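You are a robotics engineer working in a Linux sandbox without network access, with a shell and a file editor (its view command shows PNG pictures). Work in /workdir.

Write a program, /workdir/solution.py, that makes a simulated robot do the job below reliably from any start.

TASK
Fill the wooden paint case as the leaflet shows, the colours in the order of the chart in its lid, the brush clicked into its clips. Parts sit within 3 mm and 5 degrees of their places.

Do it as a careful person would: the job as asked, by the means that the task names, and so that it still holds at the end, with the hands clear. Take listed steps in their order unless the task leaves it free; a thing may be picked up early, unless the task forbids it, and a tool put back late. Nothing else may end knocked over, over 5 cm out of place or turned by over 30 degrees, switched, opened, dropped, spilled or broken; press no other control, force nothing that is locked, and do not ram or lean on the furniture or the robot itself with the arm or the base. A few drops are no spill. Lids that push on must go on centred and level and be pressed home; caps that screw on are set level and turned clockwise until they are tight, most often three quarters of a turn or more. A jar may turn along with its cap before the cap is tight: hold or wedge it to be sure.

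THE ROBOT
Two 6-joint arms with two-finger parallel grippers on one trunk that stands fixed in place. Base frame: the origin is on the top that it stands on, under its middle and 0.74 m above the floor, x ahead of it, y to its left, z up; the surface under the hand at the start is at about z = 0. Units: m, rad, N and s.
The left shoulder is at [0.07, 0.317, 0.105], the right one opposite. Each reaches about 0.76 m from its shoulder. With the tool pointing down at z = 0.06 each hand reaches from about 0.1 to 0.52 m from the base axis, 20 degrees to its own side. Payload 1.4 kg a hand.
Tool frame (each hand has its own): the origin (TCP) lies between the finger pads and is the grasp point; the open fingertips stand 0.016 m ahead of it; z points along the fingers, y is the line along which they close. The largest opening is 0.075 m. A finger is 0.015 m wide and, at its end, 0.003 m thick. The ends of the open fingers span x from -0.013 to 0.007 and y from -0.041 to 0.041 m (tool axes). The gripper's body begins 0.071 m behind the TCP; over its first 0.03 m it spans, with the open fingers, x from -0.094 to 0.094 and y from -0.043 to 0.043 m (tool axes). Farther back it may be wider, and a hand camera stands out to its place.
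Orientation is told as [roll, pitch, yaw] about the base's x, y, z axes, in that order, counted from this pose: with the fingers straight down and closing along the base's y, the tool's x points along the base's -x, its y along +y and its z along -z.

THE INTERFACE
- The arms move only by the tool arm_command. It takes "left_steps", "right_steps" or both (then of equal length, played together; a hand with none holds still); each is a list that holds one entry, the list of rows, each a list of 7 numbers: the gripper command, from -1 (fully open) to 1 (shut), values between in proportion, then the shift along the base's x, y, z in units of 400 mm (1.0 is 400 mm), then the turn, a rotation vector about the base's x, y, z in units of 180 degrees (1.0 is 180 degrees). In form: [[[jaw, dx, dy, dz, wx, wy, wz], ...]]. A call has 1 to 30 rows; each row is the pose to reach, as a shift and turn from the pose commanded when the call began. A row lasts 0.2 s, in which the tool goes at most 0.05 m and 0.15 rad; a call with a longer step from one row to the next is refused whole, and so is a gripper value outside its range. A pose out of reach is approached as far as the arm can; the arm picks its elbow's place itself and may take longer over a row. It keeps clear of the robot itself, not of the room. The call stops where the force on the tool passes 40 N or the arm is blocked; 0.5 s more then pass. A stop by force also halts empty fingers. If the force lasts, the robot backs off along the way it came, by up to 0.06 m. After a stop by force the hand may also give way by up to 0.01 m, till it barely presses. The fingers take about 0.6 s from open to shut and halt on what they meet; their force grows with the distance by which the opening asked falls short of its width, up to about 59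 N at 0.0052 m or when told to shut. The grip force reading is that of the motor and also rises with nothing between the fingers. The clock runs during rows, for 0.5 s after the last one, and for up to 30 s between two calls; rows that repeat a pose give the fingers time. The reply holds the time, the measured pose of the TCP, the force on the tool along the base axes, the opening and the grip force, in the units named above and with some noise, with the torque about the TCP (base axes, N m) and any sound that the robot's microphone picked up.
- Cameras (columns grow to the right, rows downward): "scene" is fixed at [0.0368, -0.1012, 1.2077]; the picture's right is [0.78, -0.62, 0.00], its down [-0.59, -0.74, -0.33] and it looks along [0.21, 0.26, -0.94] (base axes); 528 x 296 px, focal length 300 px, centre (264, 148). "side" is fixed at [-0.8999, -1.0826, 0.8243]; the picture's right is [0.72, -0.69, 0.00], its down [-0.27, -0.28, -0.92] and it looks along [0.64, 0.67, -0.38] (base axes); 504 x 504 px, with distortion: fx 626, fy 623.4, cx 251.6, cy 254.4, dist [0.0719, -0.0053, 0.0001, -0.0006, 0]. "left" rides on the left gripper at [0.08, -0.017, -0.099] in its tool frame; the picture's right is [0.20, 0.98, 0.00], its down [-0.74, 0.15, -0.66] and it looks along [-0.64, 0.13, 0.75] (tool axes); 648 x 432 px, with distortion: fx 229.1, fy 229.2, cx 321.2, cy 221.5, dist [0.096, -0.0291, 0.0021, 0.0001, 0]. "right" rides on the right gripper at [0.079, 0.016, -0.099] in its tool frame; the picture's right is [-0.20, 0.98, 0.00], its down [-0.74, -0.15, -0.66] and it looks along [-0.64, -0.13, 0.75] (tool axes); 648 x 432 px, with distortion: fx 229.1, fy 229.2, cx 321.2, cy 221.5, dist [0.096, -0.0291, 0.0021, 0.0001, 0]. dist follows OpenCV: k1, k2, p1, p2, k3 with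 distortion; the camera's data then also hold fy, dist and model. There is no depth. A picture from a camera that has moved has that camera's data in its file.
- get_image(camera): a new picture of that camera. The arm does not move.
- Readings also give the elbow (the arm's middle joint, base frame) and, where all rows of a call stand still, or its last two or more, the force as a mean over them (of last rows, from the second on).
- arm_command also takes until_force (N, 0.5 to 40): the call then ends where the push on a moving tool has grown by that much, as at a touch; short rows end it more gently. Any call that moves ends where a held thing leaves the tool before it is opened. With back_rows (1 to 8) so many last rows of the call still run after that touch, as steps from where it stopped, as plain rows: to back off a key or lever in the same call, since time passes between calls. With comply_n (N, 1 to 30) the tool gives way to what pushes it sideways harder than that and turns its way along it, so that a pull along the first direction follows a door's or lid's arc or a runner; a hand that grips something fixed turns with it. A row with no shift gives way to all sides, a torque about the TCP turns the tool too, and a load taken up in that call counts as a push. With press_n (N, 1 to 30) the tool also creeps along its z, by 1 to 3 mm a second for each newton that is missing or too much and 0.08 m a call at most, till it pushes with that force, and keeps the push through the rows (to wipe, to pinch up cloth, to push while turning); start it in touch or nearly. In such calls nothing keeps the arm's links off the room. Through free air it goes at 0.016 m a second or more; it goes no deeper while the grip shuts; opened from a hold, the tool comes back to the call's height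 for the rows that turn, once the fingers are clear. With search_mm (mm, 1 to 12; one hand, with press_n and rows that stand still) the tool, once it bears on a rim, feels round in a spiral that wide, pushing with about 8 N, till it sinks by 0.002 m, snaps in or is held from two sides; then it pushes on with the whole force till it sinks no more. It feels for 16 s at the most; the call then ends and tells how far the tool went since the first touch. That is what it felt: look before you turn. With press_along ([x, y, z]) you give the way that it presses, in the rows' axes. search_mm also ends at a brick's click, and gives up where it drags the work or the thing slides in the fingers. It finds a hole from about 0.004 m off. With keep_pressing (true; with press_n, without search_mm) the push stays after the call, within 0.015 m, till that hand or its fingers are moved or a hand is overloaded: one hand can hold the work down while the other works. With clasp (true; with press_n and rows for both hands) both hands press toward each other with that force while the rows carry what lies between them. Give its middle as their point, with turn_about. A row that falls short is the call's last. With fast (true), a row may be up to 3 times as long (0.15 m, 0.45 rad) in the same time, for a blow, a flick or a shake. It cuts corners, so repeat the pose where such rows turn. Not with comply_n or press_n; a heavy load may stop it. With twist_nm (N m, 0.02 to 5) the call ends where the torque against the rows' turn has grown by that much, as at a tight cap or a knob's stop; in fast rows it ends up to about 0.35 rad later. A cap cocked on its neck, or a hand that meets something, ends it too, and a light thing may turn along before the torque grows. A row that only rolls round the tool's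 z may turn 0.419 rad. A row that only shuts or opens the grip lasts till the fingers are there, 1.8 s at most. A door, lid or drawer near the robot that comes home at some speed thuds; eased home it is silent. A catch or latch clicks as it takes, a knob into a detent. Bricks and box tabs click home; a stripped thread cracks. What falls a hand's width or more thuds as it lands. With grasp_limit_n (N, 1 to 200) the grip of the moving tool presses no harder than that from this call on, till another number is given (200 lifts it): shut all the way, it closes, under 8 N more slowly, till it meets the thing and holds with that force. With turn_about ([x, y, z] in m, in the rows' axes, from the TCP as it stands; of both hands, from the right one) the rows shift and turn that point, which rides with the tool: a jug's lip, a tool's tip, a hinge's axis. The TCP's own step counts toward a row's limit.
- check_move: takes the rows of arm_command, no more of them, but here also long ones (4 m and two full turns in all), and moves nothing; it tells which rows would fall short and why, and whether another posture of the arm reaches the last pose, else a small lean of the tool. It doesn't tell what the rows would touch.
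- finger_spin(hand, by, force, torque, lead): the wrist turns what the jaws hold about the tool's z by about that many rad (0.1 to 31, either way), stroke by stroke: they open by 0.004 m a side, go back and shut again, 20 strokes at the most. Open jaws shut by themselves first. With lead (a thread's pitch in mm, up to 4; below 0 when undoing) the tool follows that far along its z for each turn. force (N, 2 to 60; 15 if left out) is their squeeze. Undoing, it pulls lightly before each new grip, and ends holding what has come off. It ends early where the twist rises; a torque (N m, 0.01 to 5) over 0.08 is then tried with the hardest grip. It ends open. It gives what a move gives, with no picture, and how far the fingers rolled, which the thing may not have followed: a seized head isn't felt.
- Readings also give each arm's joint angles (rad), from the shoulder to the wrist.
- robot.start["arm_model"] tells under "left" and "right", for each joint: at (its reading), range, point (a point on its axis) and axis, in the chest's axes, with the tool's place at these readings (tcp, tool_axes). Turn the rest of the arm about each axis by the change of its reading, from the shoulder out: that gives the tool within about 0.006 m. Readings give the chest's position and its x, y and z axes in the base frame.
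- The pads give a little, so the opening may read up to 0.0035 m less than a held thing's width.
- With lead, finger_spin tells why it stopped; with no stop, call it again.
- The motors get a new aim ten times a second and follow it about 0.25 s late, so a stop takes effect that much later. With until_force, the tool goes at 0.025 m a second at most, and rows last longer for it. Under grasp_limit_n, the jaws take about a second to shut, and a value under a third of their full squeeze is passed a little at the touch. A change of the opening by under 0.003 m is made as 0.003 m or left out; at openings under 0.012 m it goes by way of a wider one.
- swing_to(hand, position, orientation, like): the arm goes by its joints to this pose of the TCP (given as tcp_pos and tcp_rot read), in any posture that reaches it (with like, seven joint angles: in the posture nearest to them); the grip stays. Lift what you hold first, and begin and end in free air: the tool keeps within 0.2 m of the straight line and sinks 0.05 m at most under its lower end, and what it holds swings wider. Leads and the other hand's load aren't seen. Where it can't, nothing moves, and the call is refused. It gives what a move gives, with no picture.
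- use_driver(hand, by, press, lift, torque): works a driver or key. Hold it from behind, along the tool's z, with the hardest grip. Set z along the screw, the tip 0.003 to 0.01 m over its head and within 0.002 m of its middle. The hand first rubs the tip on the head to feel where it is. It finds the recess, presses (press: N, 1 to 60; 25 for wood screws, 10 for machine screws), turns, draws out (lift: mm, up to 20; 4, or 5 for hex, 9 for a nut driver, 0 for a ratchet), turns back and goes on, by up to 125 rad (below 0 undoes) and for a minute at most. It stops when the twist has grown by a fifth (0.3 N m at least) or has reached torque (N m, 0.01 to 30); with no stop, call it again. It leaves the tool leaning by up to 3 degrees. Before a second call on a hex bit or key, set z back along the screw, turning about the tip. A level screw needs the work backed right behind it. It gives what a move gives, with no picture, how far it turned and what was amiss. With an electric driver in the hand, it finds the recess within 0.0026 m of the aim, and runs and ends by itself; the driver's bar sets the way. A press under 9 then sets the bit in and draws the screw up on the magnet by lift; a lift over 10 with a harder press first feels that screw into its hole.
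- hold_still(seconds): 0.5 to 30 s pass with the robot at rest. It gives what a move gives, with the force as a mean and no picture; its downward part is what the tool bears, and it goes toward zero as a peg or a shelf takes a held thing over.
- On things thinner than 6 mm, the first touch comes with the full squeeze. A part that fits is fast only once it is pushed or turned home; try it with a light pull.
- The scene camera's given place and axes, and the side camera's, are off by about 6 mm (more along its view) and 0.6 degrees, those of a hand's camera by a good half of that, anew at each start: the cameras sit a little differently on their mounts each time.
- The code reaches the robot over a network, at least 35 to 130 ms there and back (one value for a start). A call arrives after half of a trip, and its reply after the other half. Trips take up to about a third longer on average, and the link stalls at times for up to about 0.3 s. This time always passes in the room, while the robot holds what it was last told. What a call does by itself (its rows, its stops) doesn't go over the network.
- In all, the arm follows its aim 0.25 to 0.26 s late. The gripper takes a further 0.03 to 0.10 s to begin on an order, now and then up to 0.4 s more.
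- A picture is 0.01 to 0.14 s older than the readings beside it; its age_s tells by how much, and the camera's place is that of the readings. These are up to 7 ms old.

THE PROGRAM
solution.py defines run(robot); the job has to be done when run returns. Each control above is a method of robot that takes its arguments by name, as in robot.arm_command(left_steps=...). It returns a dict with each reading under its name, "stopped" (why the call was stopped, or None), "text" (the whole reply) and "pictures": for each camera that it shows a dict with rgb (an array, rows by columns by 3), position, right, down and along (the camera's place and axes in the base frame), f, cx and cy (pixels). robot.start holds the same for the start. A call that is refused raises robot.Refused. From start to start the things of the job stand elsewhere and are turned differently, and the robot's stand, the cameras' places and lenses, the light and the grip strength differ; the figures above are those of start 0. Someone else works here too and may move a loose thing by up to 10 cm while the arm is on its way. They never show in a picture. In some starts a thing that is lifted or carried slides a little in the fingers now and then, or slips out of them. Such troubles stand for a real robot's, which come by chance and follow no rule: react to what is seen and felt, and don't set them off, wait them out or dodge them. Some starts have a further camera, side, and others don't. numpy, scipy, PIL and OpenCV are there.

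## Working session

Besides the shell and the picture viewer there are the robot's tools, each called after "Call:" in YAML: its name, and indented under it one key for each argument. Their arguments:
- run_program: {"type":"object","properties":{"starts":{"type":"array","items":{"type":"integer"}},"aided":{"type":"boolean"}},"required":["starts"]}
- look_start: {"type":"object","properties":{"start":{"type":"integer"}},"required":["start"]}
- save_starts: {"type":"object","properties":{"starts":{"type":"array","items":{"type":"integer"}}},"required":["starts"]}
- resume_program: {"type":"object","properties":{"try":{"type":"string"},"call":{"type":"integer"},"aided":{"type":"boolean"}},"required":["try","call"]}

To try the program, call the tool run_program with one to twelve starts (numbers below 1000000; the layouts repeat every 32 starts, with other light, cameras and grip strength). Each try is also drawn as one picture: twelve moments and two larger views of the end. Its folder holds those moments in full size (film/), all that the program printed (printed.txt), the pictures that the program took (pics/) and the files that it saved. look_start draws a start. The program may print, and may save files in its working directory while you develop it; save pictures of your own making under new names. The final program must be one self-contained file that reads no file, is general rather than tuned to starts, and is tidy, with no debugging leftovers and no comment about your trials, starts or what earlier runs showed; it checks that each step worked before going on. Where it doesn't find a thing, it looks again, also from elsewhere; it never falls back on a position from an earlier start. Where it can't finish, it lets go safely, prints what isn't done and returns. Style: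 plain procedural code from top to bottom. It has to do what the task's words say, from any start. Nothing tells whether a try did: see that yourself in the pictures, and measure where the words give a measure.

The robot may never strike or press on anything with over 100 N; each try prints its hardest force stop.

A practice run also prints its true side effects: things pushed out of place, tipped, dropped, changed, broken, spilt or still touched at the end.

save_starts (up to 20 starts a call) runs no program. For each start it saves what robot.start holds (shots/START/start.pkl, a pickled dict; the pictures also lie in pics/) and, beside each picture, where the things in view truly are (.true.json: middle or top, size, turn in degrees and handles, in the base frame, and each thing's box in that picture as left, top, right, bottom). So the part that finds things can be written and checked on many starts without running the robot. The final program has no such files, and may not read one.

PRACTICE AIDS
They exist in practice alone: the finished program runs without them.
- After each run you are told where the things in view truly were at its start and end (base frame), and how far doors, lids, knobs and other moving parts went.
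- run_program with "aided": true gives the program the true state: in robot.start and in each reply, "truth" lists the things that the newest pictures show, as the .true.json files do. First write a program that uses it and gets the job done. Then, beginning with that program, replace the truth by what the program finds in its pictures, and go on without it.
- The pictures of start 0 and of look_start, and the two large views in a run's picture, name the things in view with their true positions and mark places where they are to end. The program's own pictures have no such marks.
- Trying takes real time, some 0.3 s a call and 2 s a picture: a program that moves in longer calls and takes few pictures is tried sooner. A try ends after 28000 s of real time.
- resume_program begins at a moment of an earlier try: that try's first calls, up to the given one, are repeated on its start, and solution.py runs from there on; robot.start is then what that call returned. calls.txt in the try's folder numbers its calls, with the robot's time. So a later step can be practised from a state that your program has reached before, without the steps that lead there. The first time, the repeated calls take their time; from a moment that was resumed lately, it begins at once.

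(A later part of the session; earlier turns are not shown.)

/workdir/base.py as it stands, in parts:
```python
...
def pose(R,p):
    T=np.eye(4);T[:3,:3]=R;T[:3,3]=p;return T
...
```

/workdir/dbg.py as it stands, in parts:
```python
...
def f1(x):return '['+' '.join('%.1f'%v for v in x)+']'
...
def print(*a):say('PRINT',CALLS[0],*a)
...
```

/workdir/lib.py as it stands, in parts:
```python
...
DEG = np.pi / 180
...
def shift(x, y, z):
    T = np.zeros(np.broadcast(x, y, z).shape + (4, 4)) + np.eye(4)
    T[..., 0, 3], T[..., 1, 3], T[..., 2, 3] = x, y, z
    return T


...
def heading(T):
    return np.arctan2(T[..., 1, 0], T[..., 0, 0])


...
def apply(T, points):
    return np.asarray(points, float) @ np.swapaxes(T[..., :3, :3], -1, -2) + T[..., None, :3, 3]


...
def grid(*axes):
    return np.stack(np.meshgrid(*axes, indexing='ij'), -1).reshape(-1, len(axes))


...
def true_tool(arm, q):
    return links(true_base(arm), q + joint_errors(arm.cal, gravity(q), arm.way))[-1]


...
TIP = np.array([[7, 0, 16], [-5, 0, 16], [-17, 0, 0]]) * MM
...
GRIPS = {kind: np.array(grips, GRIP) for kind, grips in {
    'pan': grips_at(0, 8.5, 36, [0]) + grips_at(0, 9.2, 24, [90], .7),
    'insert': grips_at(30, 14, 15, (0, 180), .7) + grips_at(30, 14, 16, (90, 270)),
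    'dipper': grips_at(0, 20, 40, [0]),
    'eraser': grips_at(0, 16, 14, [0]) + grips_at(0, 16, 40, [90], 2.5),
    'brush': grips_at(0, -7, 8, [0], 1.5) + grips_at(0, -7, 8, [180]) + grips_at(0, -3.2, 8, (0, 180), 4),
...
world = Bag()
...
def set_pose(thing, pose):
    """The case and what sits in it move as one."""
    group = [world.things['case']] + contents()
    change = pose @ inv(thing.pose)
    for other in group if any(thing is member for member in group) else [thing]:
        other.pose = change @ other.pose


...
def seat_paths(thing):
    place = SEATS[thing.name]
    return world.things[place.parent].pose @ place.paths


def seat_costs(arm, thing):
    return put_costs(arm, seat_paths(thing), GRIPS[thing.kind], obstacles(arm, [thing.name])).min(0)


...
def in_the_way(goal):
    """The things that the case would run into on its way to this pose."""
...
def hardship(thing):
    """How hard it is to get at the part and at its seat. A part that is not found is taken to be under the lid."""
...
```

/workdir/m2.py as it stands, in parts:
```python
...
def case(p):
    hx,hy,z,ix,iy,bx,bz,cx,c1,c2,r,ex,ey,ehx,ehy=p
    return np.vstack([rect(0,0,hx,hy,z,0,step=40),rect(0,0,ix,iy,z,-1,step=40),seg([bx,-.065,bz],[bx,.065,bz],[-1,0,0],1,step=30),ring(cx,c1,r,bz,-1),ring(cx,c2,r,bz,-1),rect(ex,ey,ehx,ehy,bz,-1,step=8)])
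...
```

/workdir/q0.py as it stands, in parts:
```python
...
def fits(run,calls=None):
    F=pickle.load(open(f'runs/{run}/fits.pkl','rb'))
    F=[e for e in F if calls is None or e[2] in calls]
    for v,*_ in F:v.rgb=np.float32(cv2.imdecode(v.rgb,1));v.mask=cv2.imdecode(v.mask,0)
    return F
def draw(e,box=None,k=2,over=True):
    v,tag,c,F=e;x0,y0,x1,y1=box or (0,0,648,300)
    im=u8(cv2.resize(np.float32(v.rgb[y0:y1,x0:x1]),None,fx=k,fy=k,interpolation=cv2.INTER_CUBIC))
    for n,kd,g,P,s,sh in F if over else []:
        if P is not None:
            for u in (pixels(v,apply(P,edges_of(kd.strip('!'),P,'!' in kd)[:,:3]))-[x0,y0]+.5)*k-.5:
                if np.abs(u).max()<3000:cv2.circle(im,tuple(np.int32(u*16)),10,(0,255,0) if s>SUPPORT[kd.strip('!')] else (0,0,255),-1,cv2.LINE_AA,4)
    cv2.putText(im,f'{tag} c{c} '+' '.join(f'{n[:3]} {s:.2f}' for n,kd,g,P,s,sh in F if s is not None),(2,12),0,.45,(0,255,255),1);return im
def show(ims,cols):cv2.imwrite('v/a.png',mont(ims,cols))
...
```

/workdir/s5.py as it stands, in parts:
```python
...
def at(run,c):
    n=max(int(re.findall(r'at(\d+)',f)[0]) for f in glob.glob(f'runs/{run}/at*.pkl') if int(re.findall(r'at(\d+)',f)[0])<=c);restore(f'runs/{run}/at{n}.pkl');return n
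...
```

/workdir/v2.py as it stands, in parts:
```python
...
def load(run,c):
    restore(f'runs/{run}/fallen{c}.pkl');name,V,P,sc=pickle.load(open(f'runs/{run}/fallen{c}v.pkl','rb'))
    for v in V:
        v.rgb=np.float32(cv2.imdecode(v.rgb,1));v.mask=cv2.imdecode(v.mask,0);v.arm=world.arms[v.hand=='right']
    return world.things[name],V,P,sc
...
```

```bash
cd /workdir; cat src/a_geom.py src/d_move.py
```

```text
"""Fill the paint case: insert, pans in the chart's order, dippers, eraser, brush.

The arms read their own pose only roughly, so the program first looks over the table
with both hand cameras and calibrates the arms on what it sees. Each part is then
picked up, lined up over its place by sight, lowered, let go and checked.
Lengths are in metres, except in the tables marked as millimetres.
"""
from types import SimpleNamespace as Bag

import cv2
import numpy as np
from scipy.optimize import linear_sum_assignment
from scipy.sparse.csgraph import dijkstra
from scipy.spatial import ConvexHull
from scipy.spatial.transform import Rotation

MM = 1e-3
DEG = np.pi / 180
RANDOM = np.random.default_rng(0)


# ---------------------------------------------------------------- poses (4 x 4, also in stacks)

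def motion(d):
    """Pose from a shift and a rotation vector."""
    d = np.asarray(d, float)
    T = np.zeros(d.shape[:-1] + (4, 4))
    T[..., :3, :3] = Rotation.from_rotvec(d[..., 3:].reshape(-1, 3)).as_matrix().reshape(d.shape[:-1] + (3, 3))
    T[..., :3, 3] = d[..., :3]
    T[..., 3, 3] = 1
    return T


def twist(T):
    """Shift and rotation vector of a pose."""
    turn = Rotation.from_matrix(T[..., :3, :3].reshape(-1, 3, 3)).as_rotvec()
    return np.concatenate([T[..., :3, 3], turn.reshape(T.shape[:-2] + (3,))], -1)


def shift(x, y, z):
    T = np.zeros(np.broadcast(x, y, z).shape + (4, 4)) + np.eye(4)
    T[..., 0, 3], T[..., 1, 3], T[..., 2, 3] = x, y, z
    return T


def along(way, distance):
    return shift(*np.moveaxis(way * distance, -1, 0))


def spin(axis, angle):
    T = np.zeros(np.shape(angle) + (4, 4)) + np.eye(4)
    i, j = (axis + 1) % 3, (axis + 2) % 3
    T[..., i, i] = T[..., j, j] = np.cos(angle)
    T[..., j, i] = np.sin(angle)
    T[..., i, j] = -T[..., j, i]
    return T


def flat(x, y, yaw, z=0.):
    return shift(x, y, z) @ spin(2, yaw)


def heading(T):
    return np.arctan2(T[..., 1, 0], T[..., 0, 0])


def tilt_of(T):
    return np.arccos(np.clip(T[..., 2, 2], -1, 1))


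def level(pose, z=0.):
    return flat(pose[0, 3], pose[1, 3], heading(pose), z)


def settled(pose):
    """A pose that is all but level on one of its faces is made so."""
    axis = pose[:3, np.abs(pose[2, :3]).argmax()]
    error = np.cross(axis * np.sign(axis[2]), [0, 0, 1])
    return pose @ motion(np.r_[0, 0, 0, error @ pose[:3, :3]]) if norm(error) < 4 * DEG else pose


def inv(T):
    return np.linalg.inv(T)


def apply(T, points):
    return np.asarray(points, float) @ np.swapaxes(T[..., :3, :3], -1, -2) + T[..., None, :3, 3]


def norm(v):
    return np.linalg.norm(v, axis=-1)


def grid(*axes):
    return np.stack(np.meshgrid(*axes, indexing='ij'), -1).reshape(-1, len(axes))


# ---------------------------------------------------------------- the arms

DOWN = spin(1, np.pi)
FLANGE = shift(-.044, 0, -.1663) @ DOWN
JOINTS = [(shift(0, 0, .105), 2, 1), (shift(.02, 0, 0), 1, 1), (shift(0, 0, .264) @ spin(1, -np.pi / 2), 1, 1),
          (shift(.245, 0, .06) @ spin(1, -np.pi / 2), 1, 1), (shift(0, 0, -.074), 0, -1), (np.eye(4), 2, -1)]
LOWER = np.array([-2.5, -1.45, .5, -1.5, -1.3, -2.03])
UPPER = np.array([2.5, 2., 3., 1.52, 1.3, 2.03])
MASSES = [(1, [0, 0, .132], 1.3), (2, [.1225, 0, .03], .9), (3, [0, 0, 0], .4), (5, [0, 0, -.056], .9)]
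STIFFNESS = np.array([80, 80, 80, 10, 10, 10])
FRICTION = np.array([.1, .28, .2, .15, .2, .1]) * DEG
FULL_OPEN = .075


def links(base, q):
    """Frames of the six links and of the tool."""
    frames = [base]
    for k, (offset, axis, sign) in enumerate(JOINTS):
        frames.append(frames[-1] @ offset @ spin(axis, sign * q[..., k]))
    return frames[1:] + [frames[-1] @ FLANGE]


def joints_for(base, tool):
    """Joint angles that give a tool pose. Out of reach, the elbow comes out past its limit and the rest as near as can be."""
    wrist = inv(base @ JOINTS[0][0]) @ tool @ inv(FLANGE)
    yaw = np.arctan2(wrist[..., 1, 3], wrist[..., 0, 3])
    M = spin(2, -yaw) @ wrist
    pitch = np.arctan2(M[..., 0, 2], M[..., 2, 2])
    x, z = M[..., 0, 3] + .074 * np.sin(pitch) - .02, M[..., 2, 3] + .074 * np.cos(pitch)
    upper, fore = .264, np.hypot(.245, .06)
    bend = np.arccos(np.clip((x * x + z * z - upper ** 2 - fore ** 2) / (2 * upper * fore), -1, 1))
    crook = np.arctan2(.06, .245)
    elbow, bend = bend + crook, np.maximum(bend, LOWER[2] - .01 - crook)
    shoulder = np.arctan2(x, z) - np.arctan2(fore * np.sin(bend), upper + fore * np.cos(bend))
    return np.stack([yaw, shoulder, elbow, pitch + np.pi - shoulder - bend - crook,
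                     np.arcsin(np.clip(M[..., 1, 2], -1, 1)), -np.arctan2(M[..., 1, 0], M[..., 1, 1])], -1)


def gravity(q):
    """Torque of the arm's own weight about each joint."""
    frames = links(np.eye(4), q)
    torque = np.zeros(q.shape)
    for link, centre, mass in MASSES:
        c = apply(frames[link], [centre])[..., 0, :]
        for k in range(link + 1):
            _, axis, sign = JOINTS[k]
            torque[..., k] -= 9.81 * mass * sign * np.cross(frames[k][..., :3, axis], c - frames[k][..., :3, 3])[..., 2]
    return torque


def give(q, force):
    """How far the soft joints have to be commanded on for the finger pads to push with this force."""
    frames = links(np.eye(4), q)
    pads = apply(frames[-1], [[0, 0, .012]])[0]
    return np.array([sign * np.cross(pads - frame[:3, 3], force) @ frame[:3, axis]
                     for frame, (_, axis, sign) in zip(frames, JOINTS)]) / STIFFNESS


# An arm's calibration: joint offsets, joint flex, joint play, place of the base, place of the camera.
CALIBRATION_SPREAD = np.r_[[.03] * 6, [.006] * 6, [.002] * 6, .001, .001, .003, .02, .02, 1e-4, [.004] * 3, [.005] * 3]


def joint_errors(cal, torque, way):
    """By how much the joints truly stand off their readings; way is the base joint's last direction."""
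    side = np.tanh(torque / .05)
    side[..., 0] = way
    return cal[..., :6] + cal[..., 6:12] * torque + cal[..., 12:18] * side


def true_base(arm):
    return arm.base @ motion(arm.cal[18:24])


def true_tool(arm, q):
    return links(true_base(arm), q + joint_errors(arm.cal, gravity(q), arm.way))[-1]


def readings_for(arm, tool):
    """Joint readings at which the tool truly has this pose."""
    q = joints_for(true_base(arm), tool)
    return q - joint_errors(arm.cal, gravity(q - arm.cal[:6]), arm.way)


# ---------------------------------------------------------------- moving

world = Bag()


class Trouble(Exception):
    """A step did not go as planned."""


def read_tool(reply, name):
    turn = Rotation.from_euler('xyz', reply[name + '_tcp_rot']).as_rotvec()
    return motion(np.r_[reply[name + '_tcp_pos'], turn]) @ DOWN


def note(reply):
    world.heard += str(reply.get('heard', ''))
    for arm in world.arms:
        q = joints_for(arm.base, read_tool(reply, arm.name))
        arm.way = np.clip(arm.way + (q[0] - arm.q[0]) / (.1 * DEG), -1, 1)
        arm.q, arm.width = q, reply[arm.name + '_grip_width']
        arm.force = np.array(reply[arm.name + '_contact_force'])
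    return reply


def swing(arm, q):
    """Go a short way by the joints; this also sets the commanded posture afresh."""
    T = links(arm.base, q)[-1]
    angles = Rotation.from_matrix((T @ DOWN)[:3, :3]).as_euler('xyz')
    note(world.robot.swing_to(hand=arm.name, position=T[:3, 3].tolist(), orientation=angles.tolist()))
    arm.aim = q


def play(arm, postures, opening=None, **options):
    """Command these postures, a row each."""
    if arm.astray:
        arm.astray = False
        swing(arm, np.clip(arm.q, LOWER, UPPER))
    if opening is not None:
        arm.opening = float(np.clip(opening, 0, FULL_OPEN))
    for k in range(0, len(postures), 30):
        part = np.array(postures[k:k + 30])
        start, tools = links(arm.base, arm.aim)[-1], links(arm.base, part)[-1]
        rows = np.c_[np.full(len(part), 1 - 2 * arm.opening / FULL_OPEN), (tools - start)[:, :3, 3] / .4,
                     twist(tools @ inv(start))[:, 3:] / np.pi]
        reply = note(world.robot.arm_command(**{arm.name + '_steps': [rows.tolist()]}, **options))
        for step in np.diff(np.vstack([arm.aim, part]), axis=0):
            arm.drag = np.clip(arm.drag + step, -FRICTION, FRICTION)
        arm.aim = part[-1]
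        fell_short = 'out of reach' in reply['text']
        if reply['stopped'] or fell_short:
            arm.aim, arm.astray = arm.q, True
            arm.caution += .004 * ("robot's body" in reply['text'])
            if arm.held and 'left the tool' in str(reply['stopped']):
                arm.width = 0.
            raise Trouble(f"the {arm.name} arm {reply['stopped'] or 'fell short'}")
    return reply


def eased(arm, a, b, pace=.04):
    """Postures from a to b that start and end gently, at most pace metres a row."""
    tools = links(arm.base, np.linspace(a, b, 21))[-1]
    steps = twist(inv(tools[:-1]) @ tools[1:])
    rows = int(20 * max(norm(steps[:, :3]).max() / pace, norm(steps[:, 3:]).max() / (3.3 * pace)) * np.pi / 2) + 1
    return list(a + (b - a) * (.5 - .5 * np.cos(np.linspace(0, np.pi, rows + 1)[1:, None])))


def standing(skip=()):
    """Blocks of the robot's stand and of all things whose places are known."""
    return BLOCKS['stand'] + [b for name, thing in world.things.items() if name not in skip and thing.pose is not None
                              for b in placed(thing.kind, thing.pose)]


def obstacles(arm, skip=()):
    """What an arm has to keep clear of while the other one is folded aside."""
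    other = shift(.05, -.29 * arm.side, 0)
    walls = [block((0, 400), (-2000, 2000), (0, 2000), pose=spin(2, angle) @ shift(distance, 0, 0))
             for angle, distance in zip(WALL_ANGLES, world.table_reach)]
    return standing(skip) + walls + [block((-65, 65), (-65, 65), (0, 480), 65, other),
                                            block((-130, 130), (-130, 130), (200, 520), 130, other)]


WALL_ANGLES = np.arange(-60, 31, 7.5) * DEG
WALL_NORMALS = np.array([np.cos(WALL_ANGLES), np.sin(WALL_ANGLES)])
JOINT_WEIGHTS = np.array([1, 1, .8, .5, .5, .25])


def waypoints(arm, ends, count):
    """Random postures: some with the tool drawn up or back from either end, the others raised anywhere in between."""
    tools = links(arm.base, ends)[-1][np.arange(count // 2) % 2]
    size, back = RANDOM.uniform(.01, .18, (len(tools), 1)), RANDOM.uniform(0, 1, (len(tools), 1))
    jolt = size * RANDOM.normal(size=(len(tools), 6)) * [.3, .3, .2, 1.5, 1.5, 2.5]
    drawn = joints_for(arm.base, along((1 - back) * [0, 0, 1] - back * tools[:, :3, 2], size) @ tools @ motion(jolt))
    share, spread = np.clip(RANDOM.uniform(-.7, 1.7, (count, 1)), 0, 1), RANDOM.uniform(.05, .9, (count, 1))
    raised = ends[0] + share * (ends[1] - ends[0])
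    raised += spread * (RANDOM.normal(size=(count, 6)) * [.3, .3, .3, .3, .2, .5] + [0, -.8, 0, 0, 0, 0])
    return np.clip(np.vstack([drawn, raised]), LOWER + .03, UPPER - .03)


def route(arm, goal, room):
    """Postures that lead to the goal in straight legs; room(q) tells the clearance. None if no way is found."""
    ends = np.array([np.clip(arm.aim, LOWER, UPPER), goal])
    end_room = np.minimum(room(ends), .015) - .002

    def lack(q):
        away = norm((q[:, None] - ends) * JOINT_WEIGHTS)
        return np.minimum(wanted, (end_room + .04 * away).min(1)) - room(q)

    for count, wanted in ((0, .015), (100, .015), (200, .011), (300, .007)):
        nodes = waypoints(arm, ends, count) if count else ends[:0]
        nodes = np.vstack([ends, nodes[lack(nodes) < 0]])
        spots = nodes * JOINT_WEIGHTS
        legs = spots - spots[:, None]
        cost, checked = norm(legs) ** 1.3 + .15, np.eye(len(nodes), dtype=bool)
        for _ in range(1 + count):
            length, before = dijkstra(cost, indices=1, return_predecessors=True)
            if np.isinf(length[0]):
                break
            path = [0]
            while path[-1] != 1:
                path.append(before[path[-1]])
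            for i, j in zip(path, path[1:]):
                if not checked[i, j]:
                    q = np.linspace(nodes[i], nodes[j], 3 + int(norm(legs[i, j]) / .02))[1:-1]
                    lacking = lack(q)
                    if lacking.max() > 0:
                        # Other legs that pass close by the same spot will be blocked as well.
                        to_spot = q[lacking.argmax()] * JOINT_WEIGHTS - spots[:, None]
                        share = np.clip((to_spot * legs).sum(2) / (norm(legs) ** 2 + 1e-9), 0, 1)
                        radius = min(.01 + 4 * min(lacking.max(), .04), .4 * norm(to_spot[:2]).min() + 1e-4)
                        cost[(norm(to_spot - share[..., None] * legs) < radius) & ~checked] = np.inf
                        break
                    checked[i, j] = checked[j, i] = True
            else:
                return list(nodes[path[1:]])
    return None


def room_for(arm, floor=.035):
    """Clearance for travel. Until the tall things are known, the hand keeps high and near its base."""
    blocks = obstacles(arm, skip=[arm.held and arm.held.name])
    load = apply(arm.held.in_hand, surface_points(arm.held.kind)) if arm.held else None
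    case = world.things['case']
    if world.surveyed and case.pose is not None or not floor:
        return lambda q: clearance(arm, q, arm.width, blocks, load, floor)
    if case.last is not None:
        blocks = blocks + placed('case', case.last)
    return lambda q: np.minimum(clearance(arm, q, arm.width, blocks, load, floor=.175),
                                .37 - norm((links(arm.base, q)[-1] - arm.base)[:, :2, 3]))


def note_sag(arm, weight):
    """At rest in free air, learn how far the joints stand off their command, friction aside."""
    arm.sag = arm.sag + weight * (np.clip(arm.aim - arm.q - arm.drag, -.03, .03) - arm.sag)


def park(arm):
    if not arm.parked:
        travel(arm, np.array([1.1 * arm.side, -.42, 1.72, 1.45, 0, 0]))
        arm.parked = True


def travel(arm, goal, opening=None):
    if arm.parked:
        for other in world.arms:
            park(other)
    path = route(arm, goal, room_for(arm))
    if path is None:
        raise Trouble(f'no free way for the {arm.name} arm')
    arm.parked = False
    play(arm, [q for a, b in zip([arm.aim] + path, path) for q in eased(arm, a, b)] + path[-1:], opening)
    note_sag(arm, .8)


def set_up_arms(robot):
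    world.robot, world.arms, world.heard = robot, [], ''
    for name, side in (('left', 1), ('right', -1)):
        mount = inv(read_tool(robot.start, name)) @ camera_pose(robot.start['pictures'][name])
        world.arms.append(Bag(name=name, side=side, base=shift(.06, .3 * side, 0), mount=mount, cal=np.zeros(30), way=0,
                              q=np.zeros(6), sag=np.zeros(6), drag=np.zeros(6), opening=FULL_OPEN,
                              held=None, parked=False, astray=False, caution=0.))
    note(robot.start)
    for arm in world.arms:
        arm.aim = arm.q


def wake_up():
    """Raise the arms clear of everything on the table and fold them aside."""
    for arm in world.arms:
        swing(arm, np.clip(arm.q - [0, .42, 0, 0, 0, 0], LOWER + .05, UPPER - .05))
    for arm in world.arms:
        park(arm)
```

```bash
cd /workdir; cat > x1.py <<'EOF'
from s5 import *
for c in (711,743):
    at('021_start45',c);case=world.things['case'];t=world.things['eraser'];now=case.pose
    print(c,'case',(now[:2,3]*1e3).round(),heading(now)/DEG,'shift',world.case_shift*1e3,'eraser',(t.pose[:2,3]*1e3).round(),'hard',hardship(t))
    for a in world.arms:print(a.name,np.round(seat_costs(a,t)+GRIPS['eraser']['cost'],0))
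    print('seat',(seat_paths(t)[0,0,:2,3]*1e3).round())
at('021_start45',711);case=world.things['case'];t=world.things['eraser'];now=case.pose
for d,w in grid([.042,.084],np.arange(0,360,30)*DEG):
    set_pose(case,shift(*d*np.array([np.cos(w),np.sin(w),0])-world.case_shift)@now)
    print(d,round(w/DEG),[round((seat_costs(a,t)+GRIPS['eraser']['cost']).min(),1) for a in world.arms],round(hardship(t),1),[x.name for x in in_the_way(case.pose)],end=' | ');set_pose(case,now)
EOF
python3 x1.py
```

```text
711 case [520. -11.] 10.471007337603995 shift [-38.6  10.8   0. ] eraser [ 307. -363.] hard 30.035468603307525
left [inf inf inf inf inf inf inf inf inf inf inf inf inf inf inf inf inf inf inf inf inf inf inf inf inf inf]
right [inf inf inf inf inf inf inf inf inf inf inf inf inf inf inf inf inf inf inf inf inf inf inf inf inf inf]
seat [637. -40.]
743 case [528. -48.] 11.917831638375882 shift [-32.5 -30.1   0. ] eraser [ 307. -363.] hard 30.03509885666174
left [inf inf inf inf inf inf inf inf inf inf inf inf inf inf inf inf inf inf inf inf inf inf inf inf inf inf]
right [inf inf inf inf inf inf inf inf inf inf inf inf inf inf inf inf inf inf inf inf inf inf inf inf inf inf]
seat [646. -74.]
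0.042 0 [inf, inf] 30.0 [] | 0.042 30 [inf, inf] 30.0 [] | 0.042 60 [inf, inf] 30.0 [] | 0.042 90 [inf, inf] 30.0 [] | 0.042 120 [inf, inf] 30.0 [] | 0.042 150 [inf, inf] 30.0 [] | 0.042 180 [inf, inf] 30.0 [] | 0.042 210 [inf, 3.1] 3.2 [] | 0.042 240 [inf, inf] 30.0 [] | 0.042 270 [inf, inf] 30.0 [] | 0.042 300 [inf, inf] 30.0 [] | 0.042 330 [inf, inf] 30.0 [] | 0.084 0 [inf, inf] 30.0 [] | 0.084 30 [inf, inf] 30.0 [] | 0.084 60 [inf, inf] 30.0 [] | 0.084 90 [inf, inf] 30.0 [] | 0.084 120 [inf, inf] 30.0 [] | 0.084 150 [inf, 3.2] 3.2 [] | 0.084 180 [inf, 3.0] 3.1 [] | 0.084 210 [inf, 2.2] 2.3 [] | 0.084 240 [inf, 3.1] 3.1 [] | 0.084 270 [inf, inf] 30.0 [] | 0.084 300 [inf, inf] 30.0 [] | 0.084 330 [inf, inf] 30.0 [] | 
```

View /workdir/runs/021_start45/film.png

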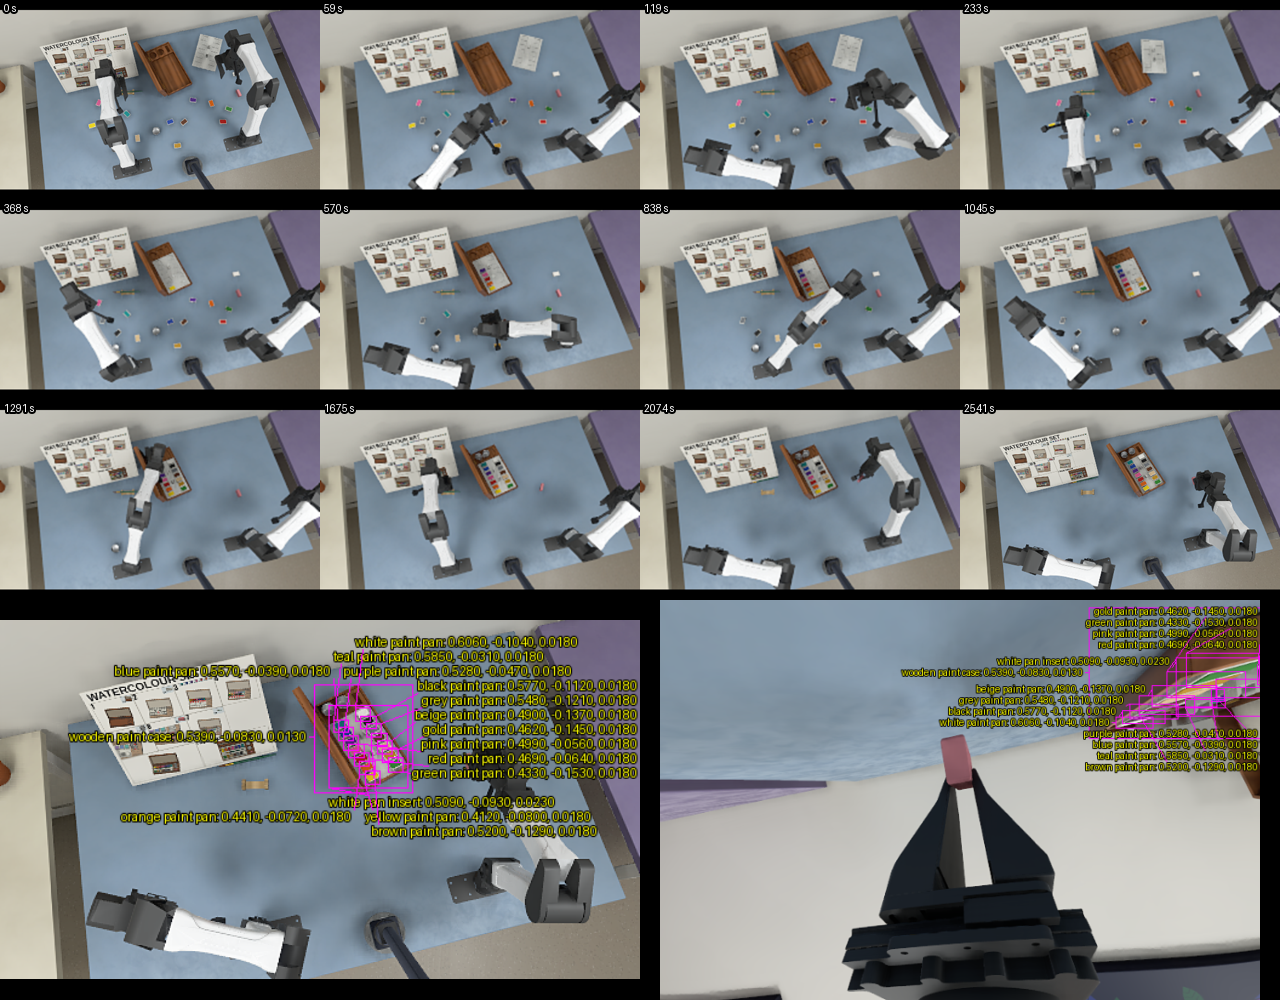

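```bash
cd /workdir; cat > x2.py <<'EOF'
from s5 import *
for run,cs in (('021_start45',(887,898,907,915)),('021_start36',(570,600,611))):
    JL=pickle.load(open(f'runs/{run}/joints.pkl','rb'))
    for c in cs:
        n=at(run,c);t=world.things['brush']
        print(run,n,None if t.pose is None else ((t.pose[:3,3]*1e3).round(1),f1(t.pose[2,:3])))
        for j in JL:
            if n<j[0]<=n+12:
                arm=world.arms[j[1]=='right'];T=true_tool(arm,j[3]);print('   ',j[0],'tip z %.1f'%(apply(T,TIP)[:,2].min()*1e3),'w %.1f'%(j[6]*1e3),end=';')
        print()
F=fits('021_start45',(890,891,892,893,894,895,896,900,901,902,903,904,905))+fits('021_start36',range(572,600))
print([(e[2],[(x[0],x[4] and round(x[4],2)) for x in e[3] if x[0]=='brush']) for e in F])
show([draw(e,(100,20,540,260),1.2) for e in F if any(x[0]=='brush' for x in e[3])][:9],3)
EOF
python3 x2.py 2>&1 | cut -c1-600; grep -n -A12 "DROP brush" runs/021_start36/log.txt | cut -c1-120
```

```text
021_start45 882 None
    883 tip z 166.3 w 74.6;    886 tip z 187.0 w 74.6;    888 tip z 49.9 w 15.6;    890 tip z 32.6 w 15.6;    891 tip z 33.5 w 15.6;    892 tip z 36.6 w 15.6;    894 tip z 22.2 w 15.6;
Traceback (most recent call last):
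  File "/workdir/x2.py", line 6, in <module>
    print(run,n,None if t.pose is None else ((t.pose[:3,3]*1e3).round(1),f1(t.pose[2,:3])))
                                                                         ^^
NameError: name 'f1' is not defined
294:DROP brush 566 [512.2 196.6 77.2]
295-PRINT 567 dropped on purpose
296-   LOST brush (1.0, 0.21)
297-   SEEK brush 568
298-   found True
299-brush call 571 ('left', 2.8, 'w', 8, 'lean', -8, '', '') 0.8s
300-   c574 loc brush (0.65, 0.7) [-0.0 -10.6 4.1 -0.0 0.1 0.6] 
301-   c576 loc brush (0.84, 0.64) [-21.0 -1.6 2.2 -0.0 0.2 0.5] 
302-PRINT 579 the brush is not between the fingers
303-brush call 581 ('left', 6.5, 'w', 8, 'lean', 8, '', '') 0.6s
304-   c583 loc brush (0.57, 0.68) FAILED 
305-   LOST brush (0.57, 0.68)
306-PRINT 583 the brush is not where it was
```

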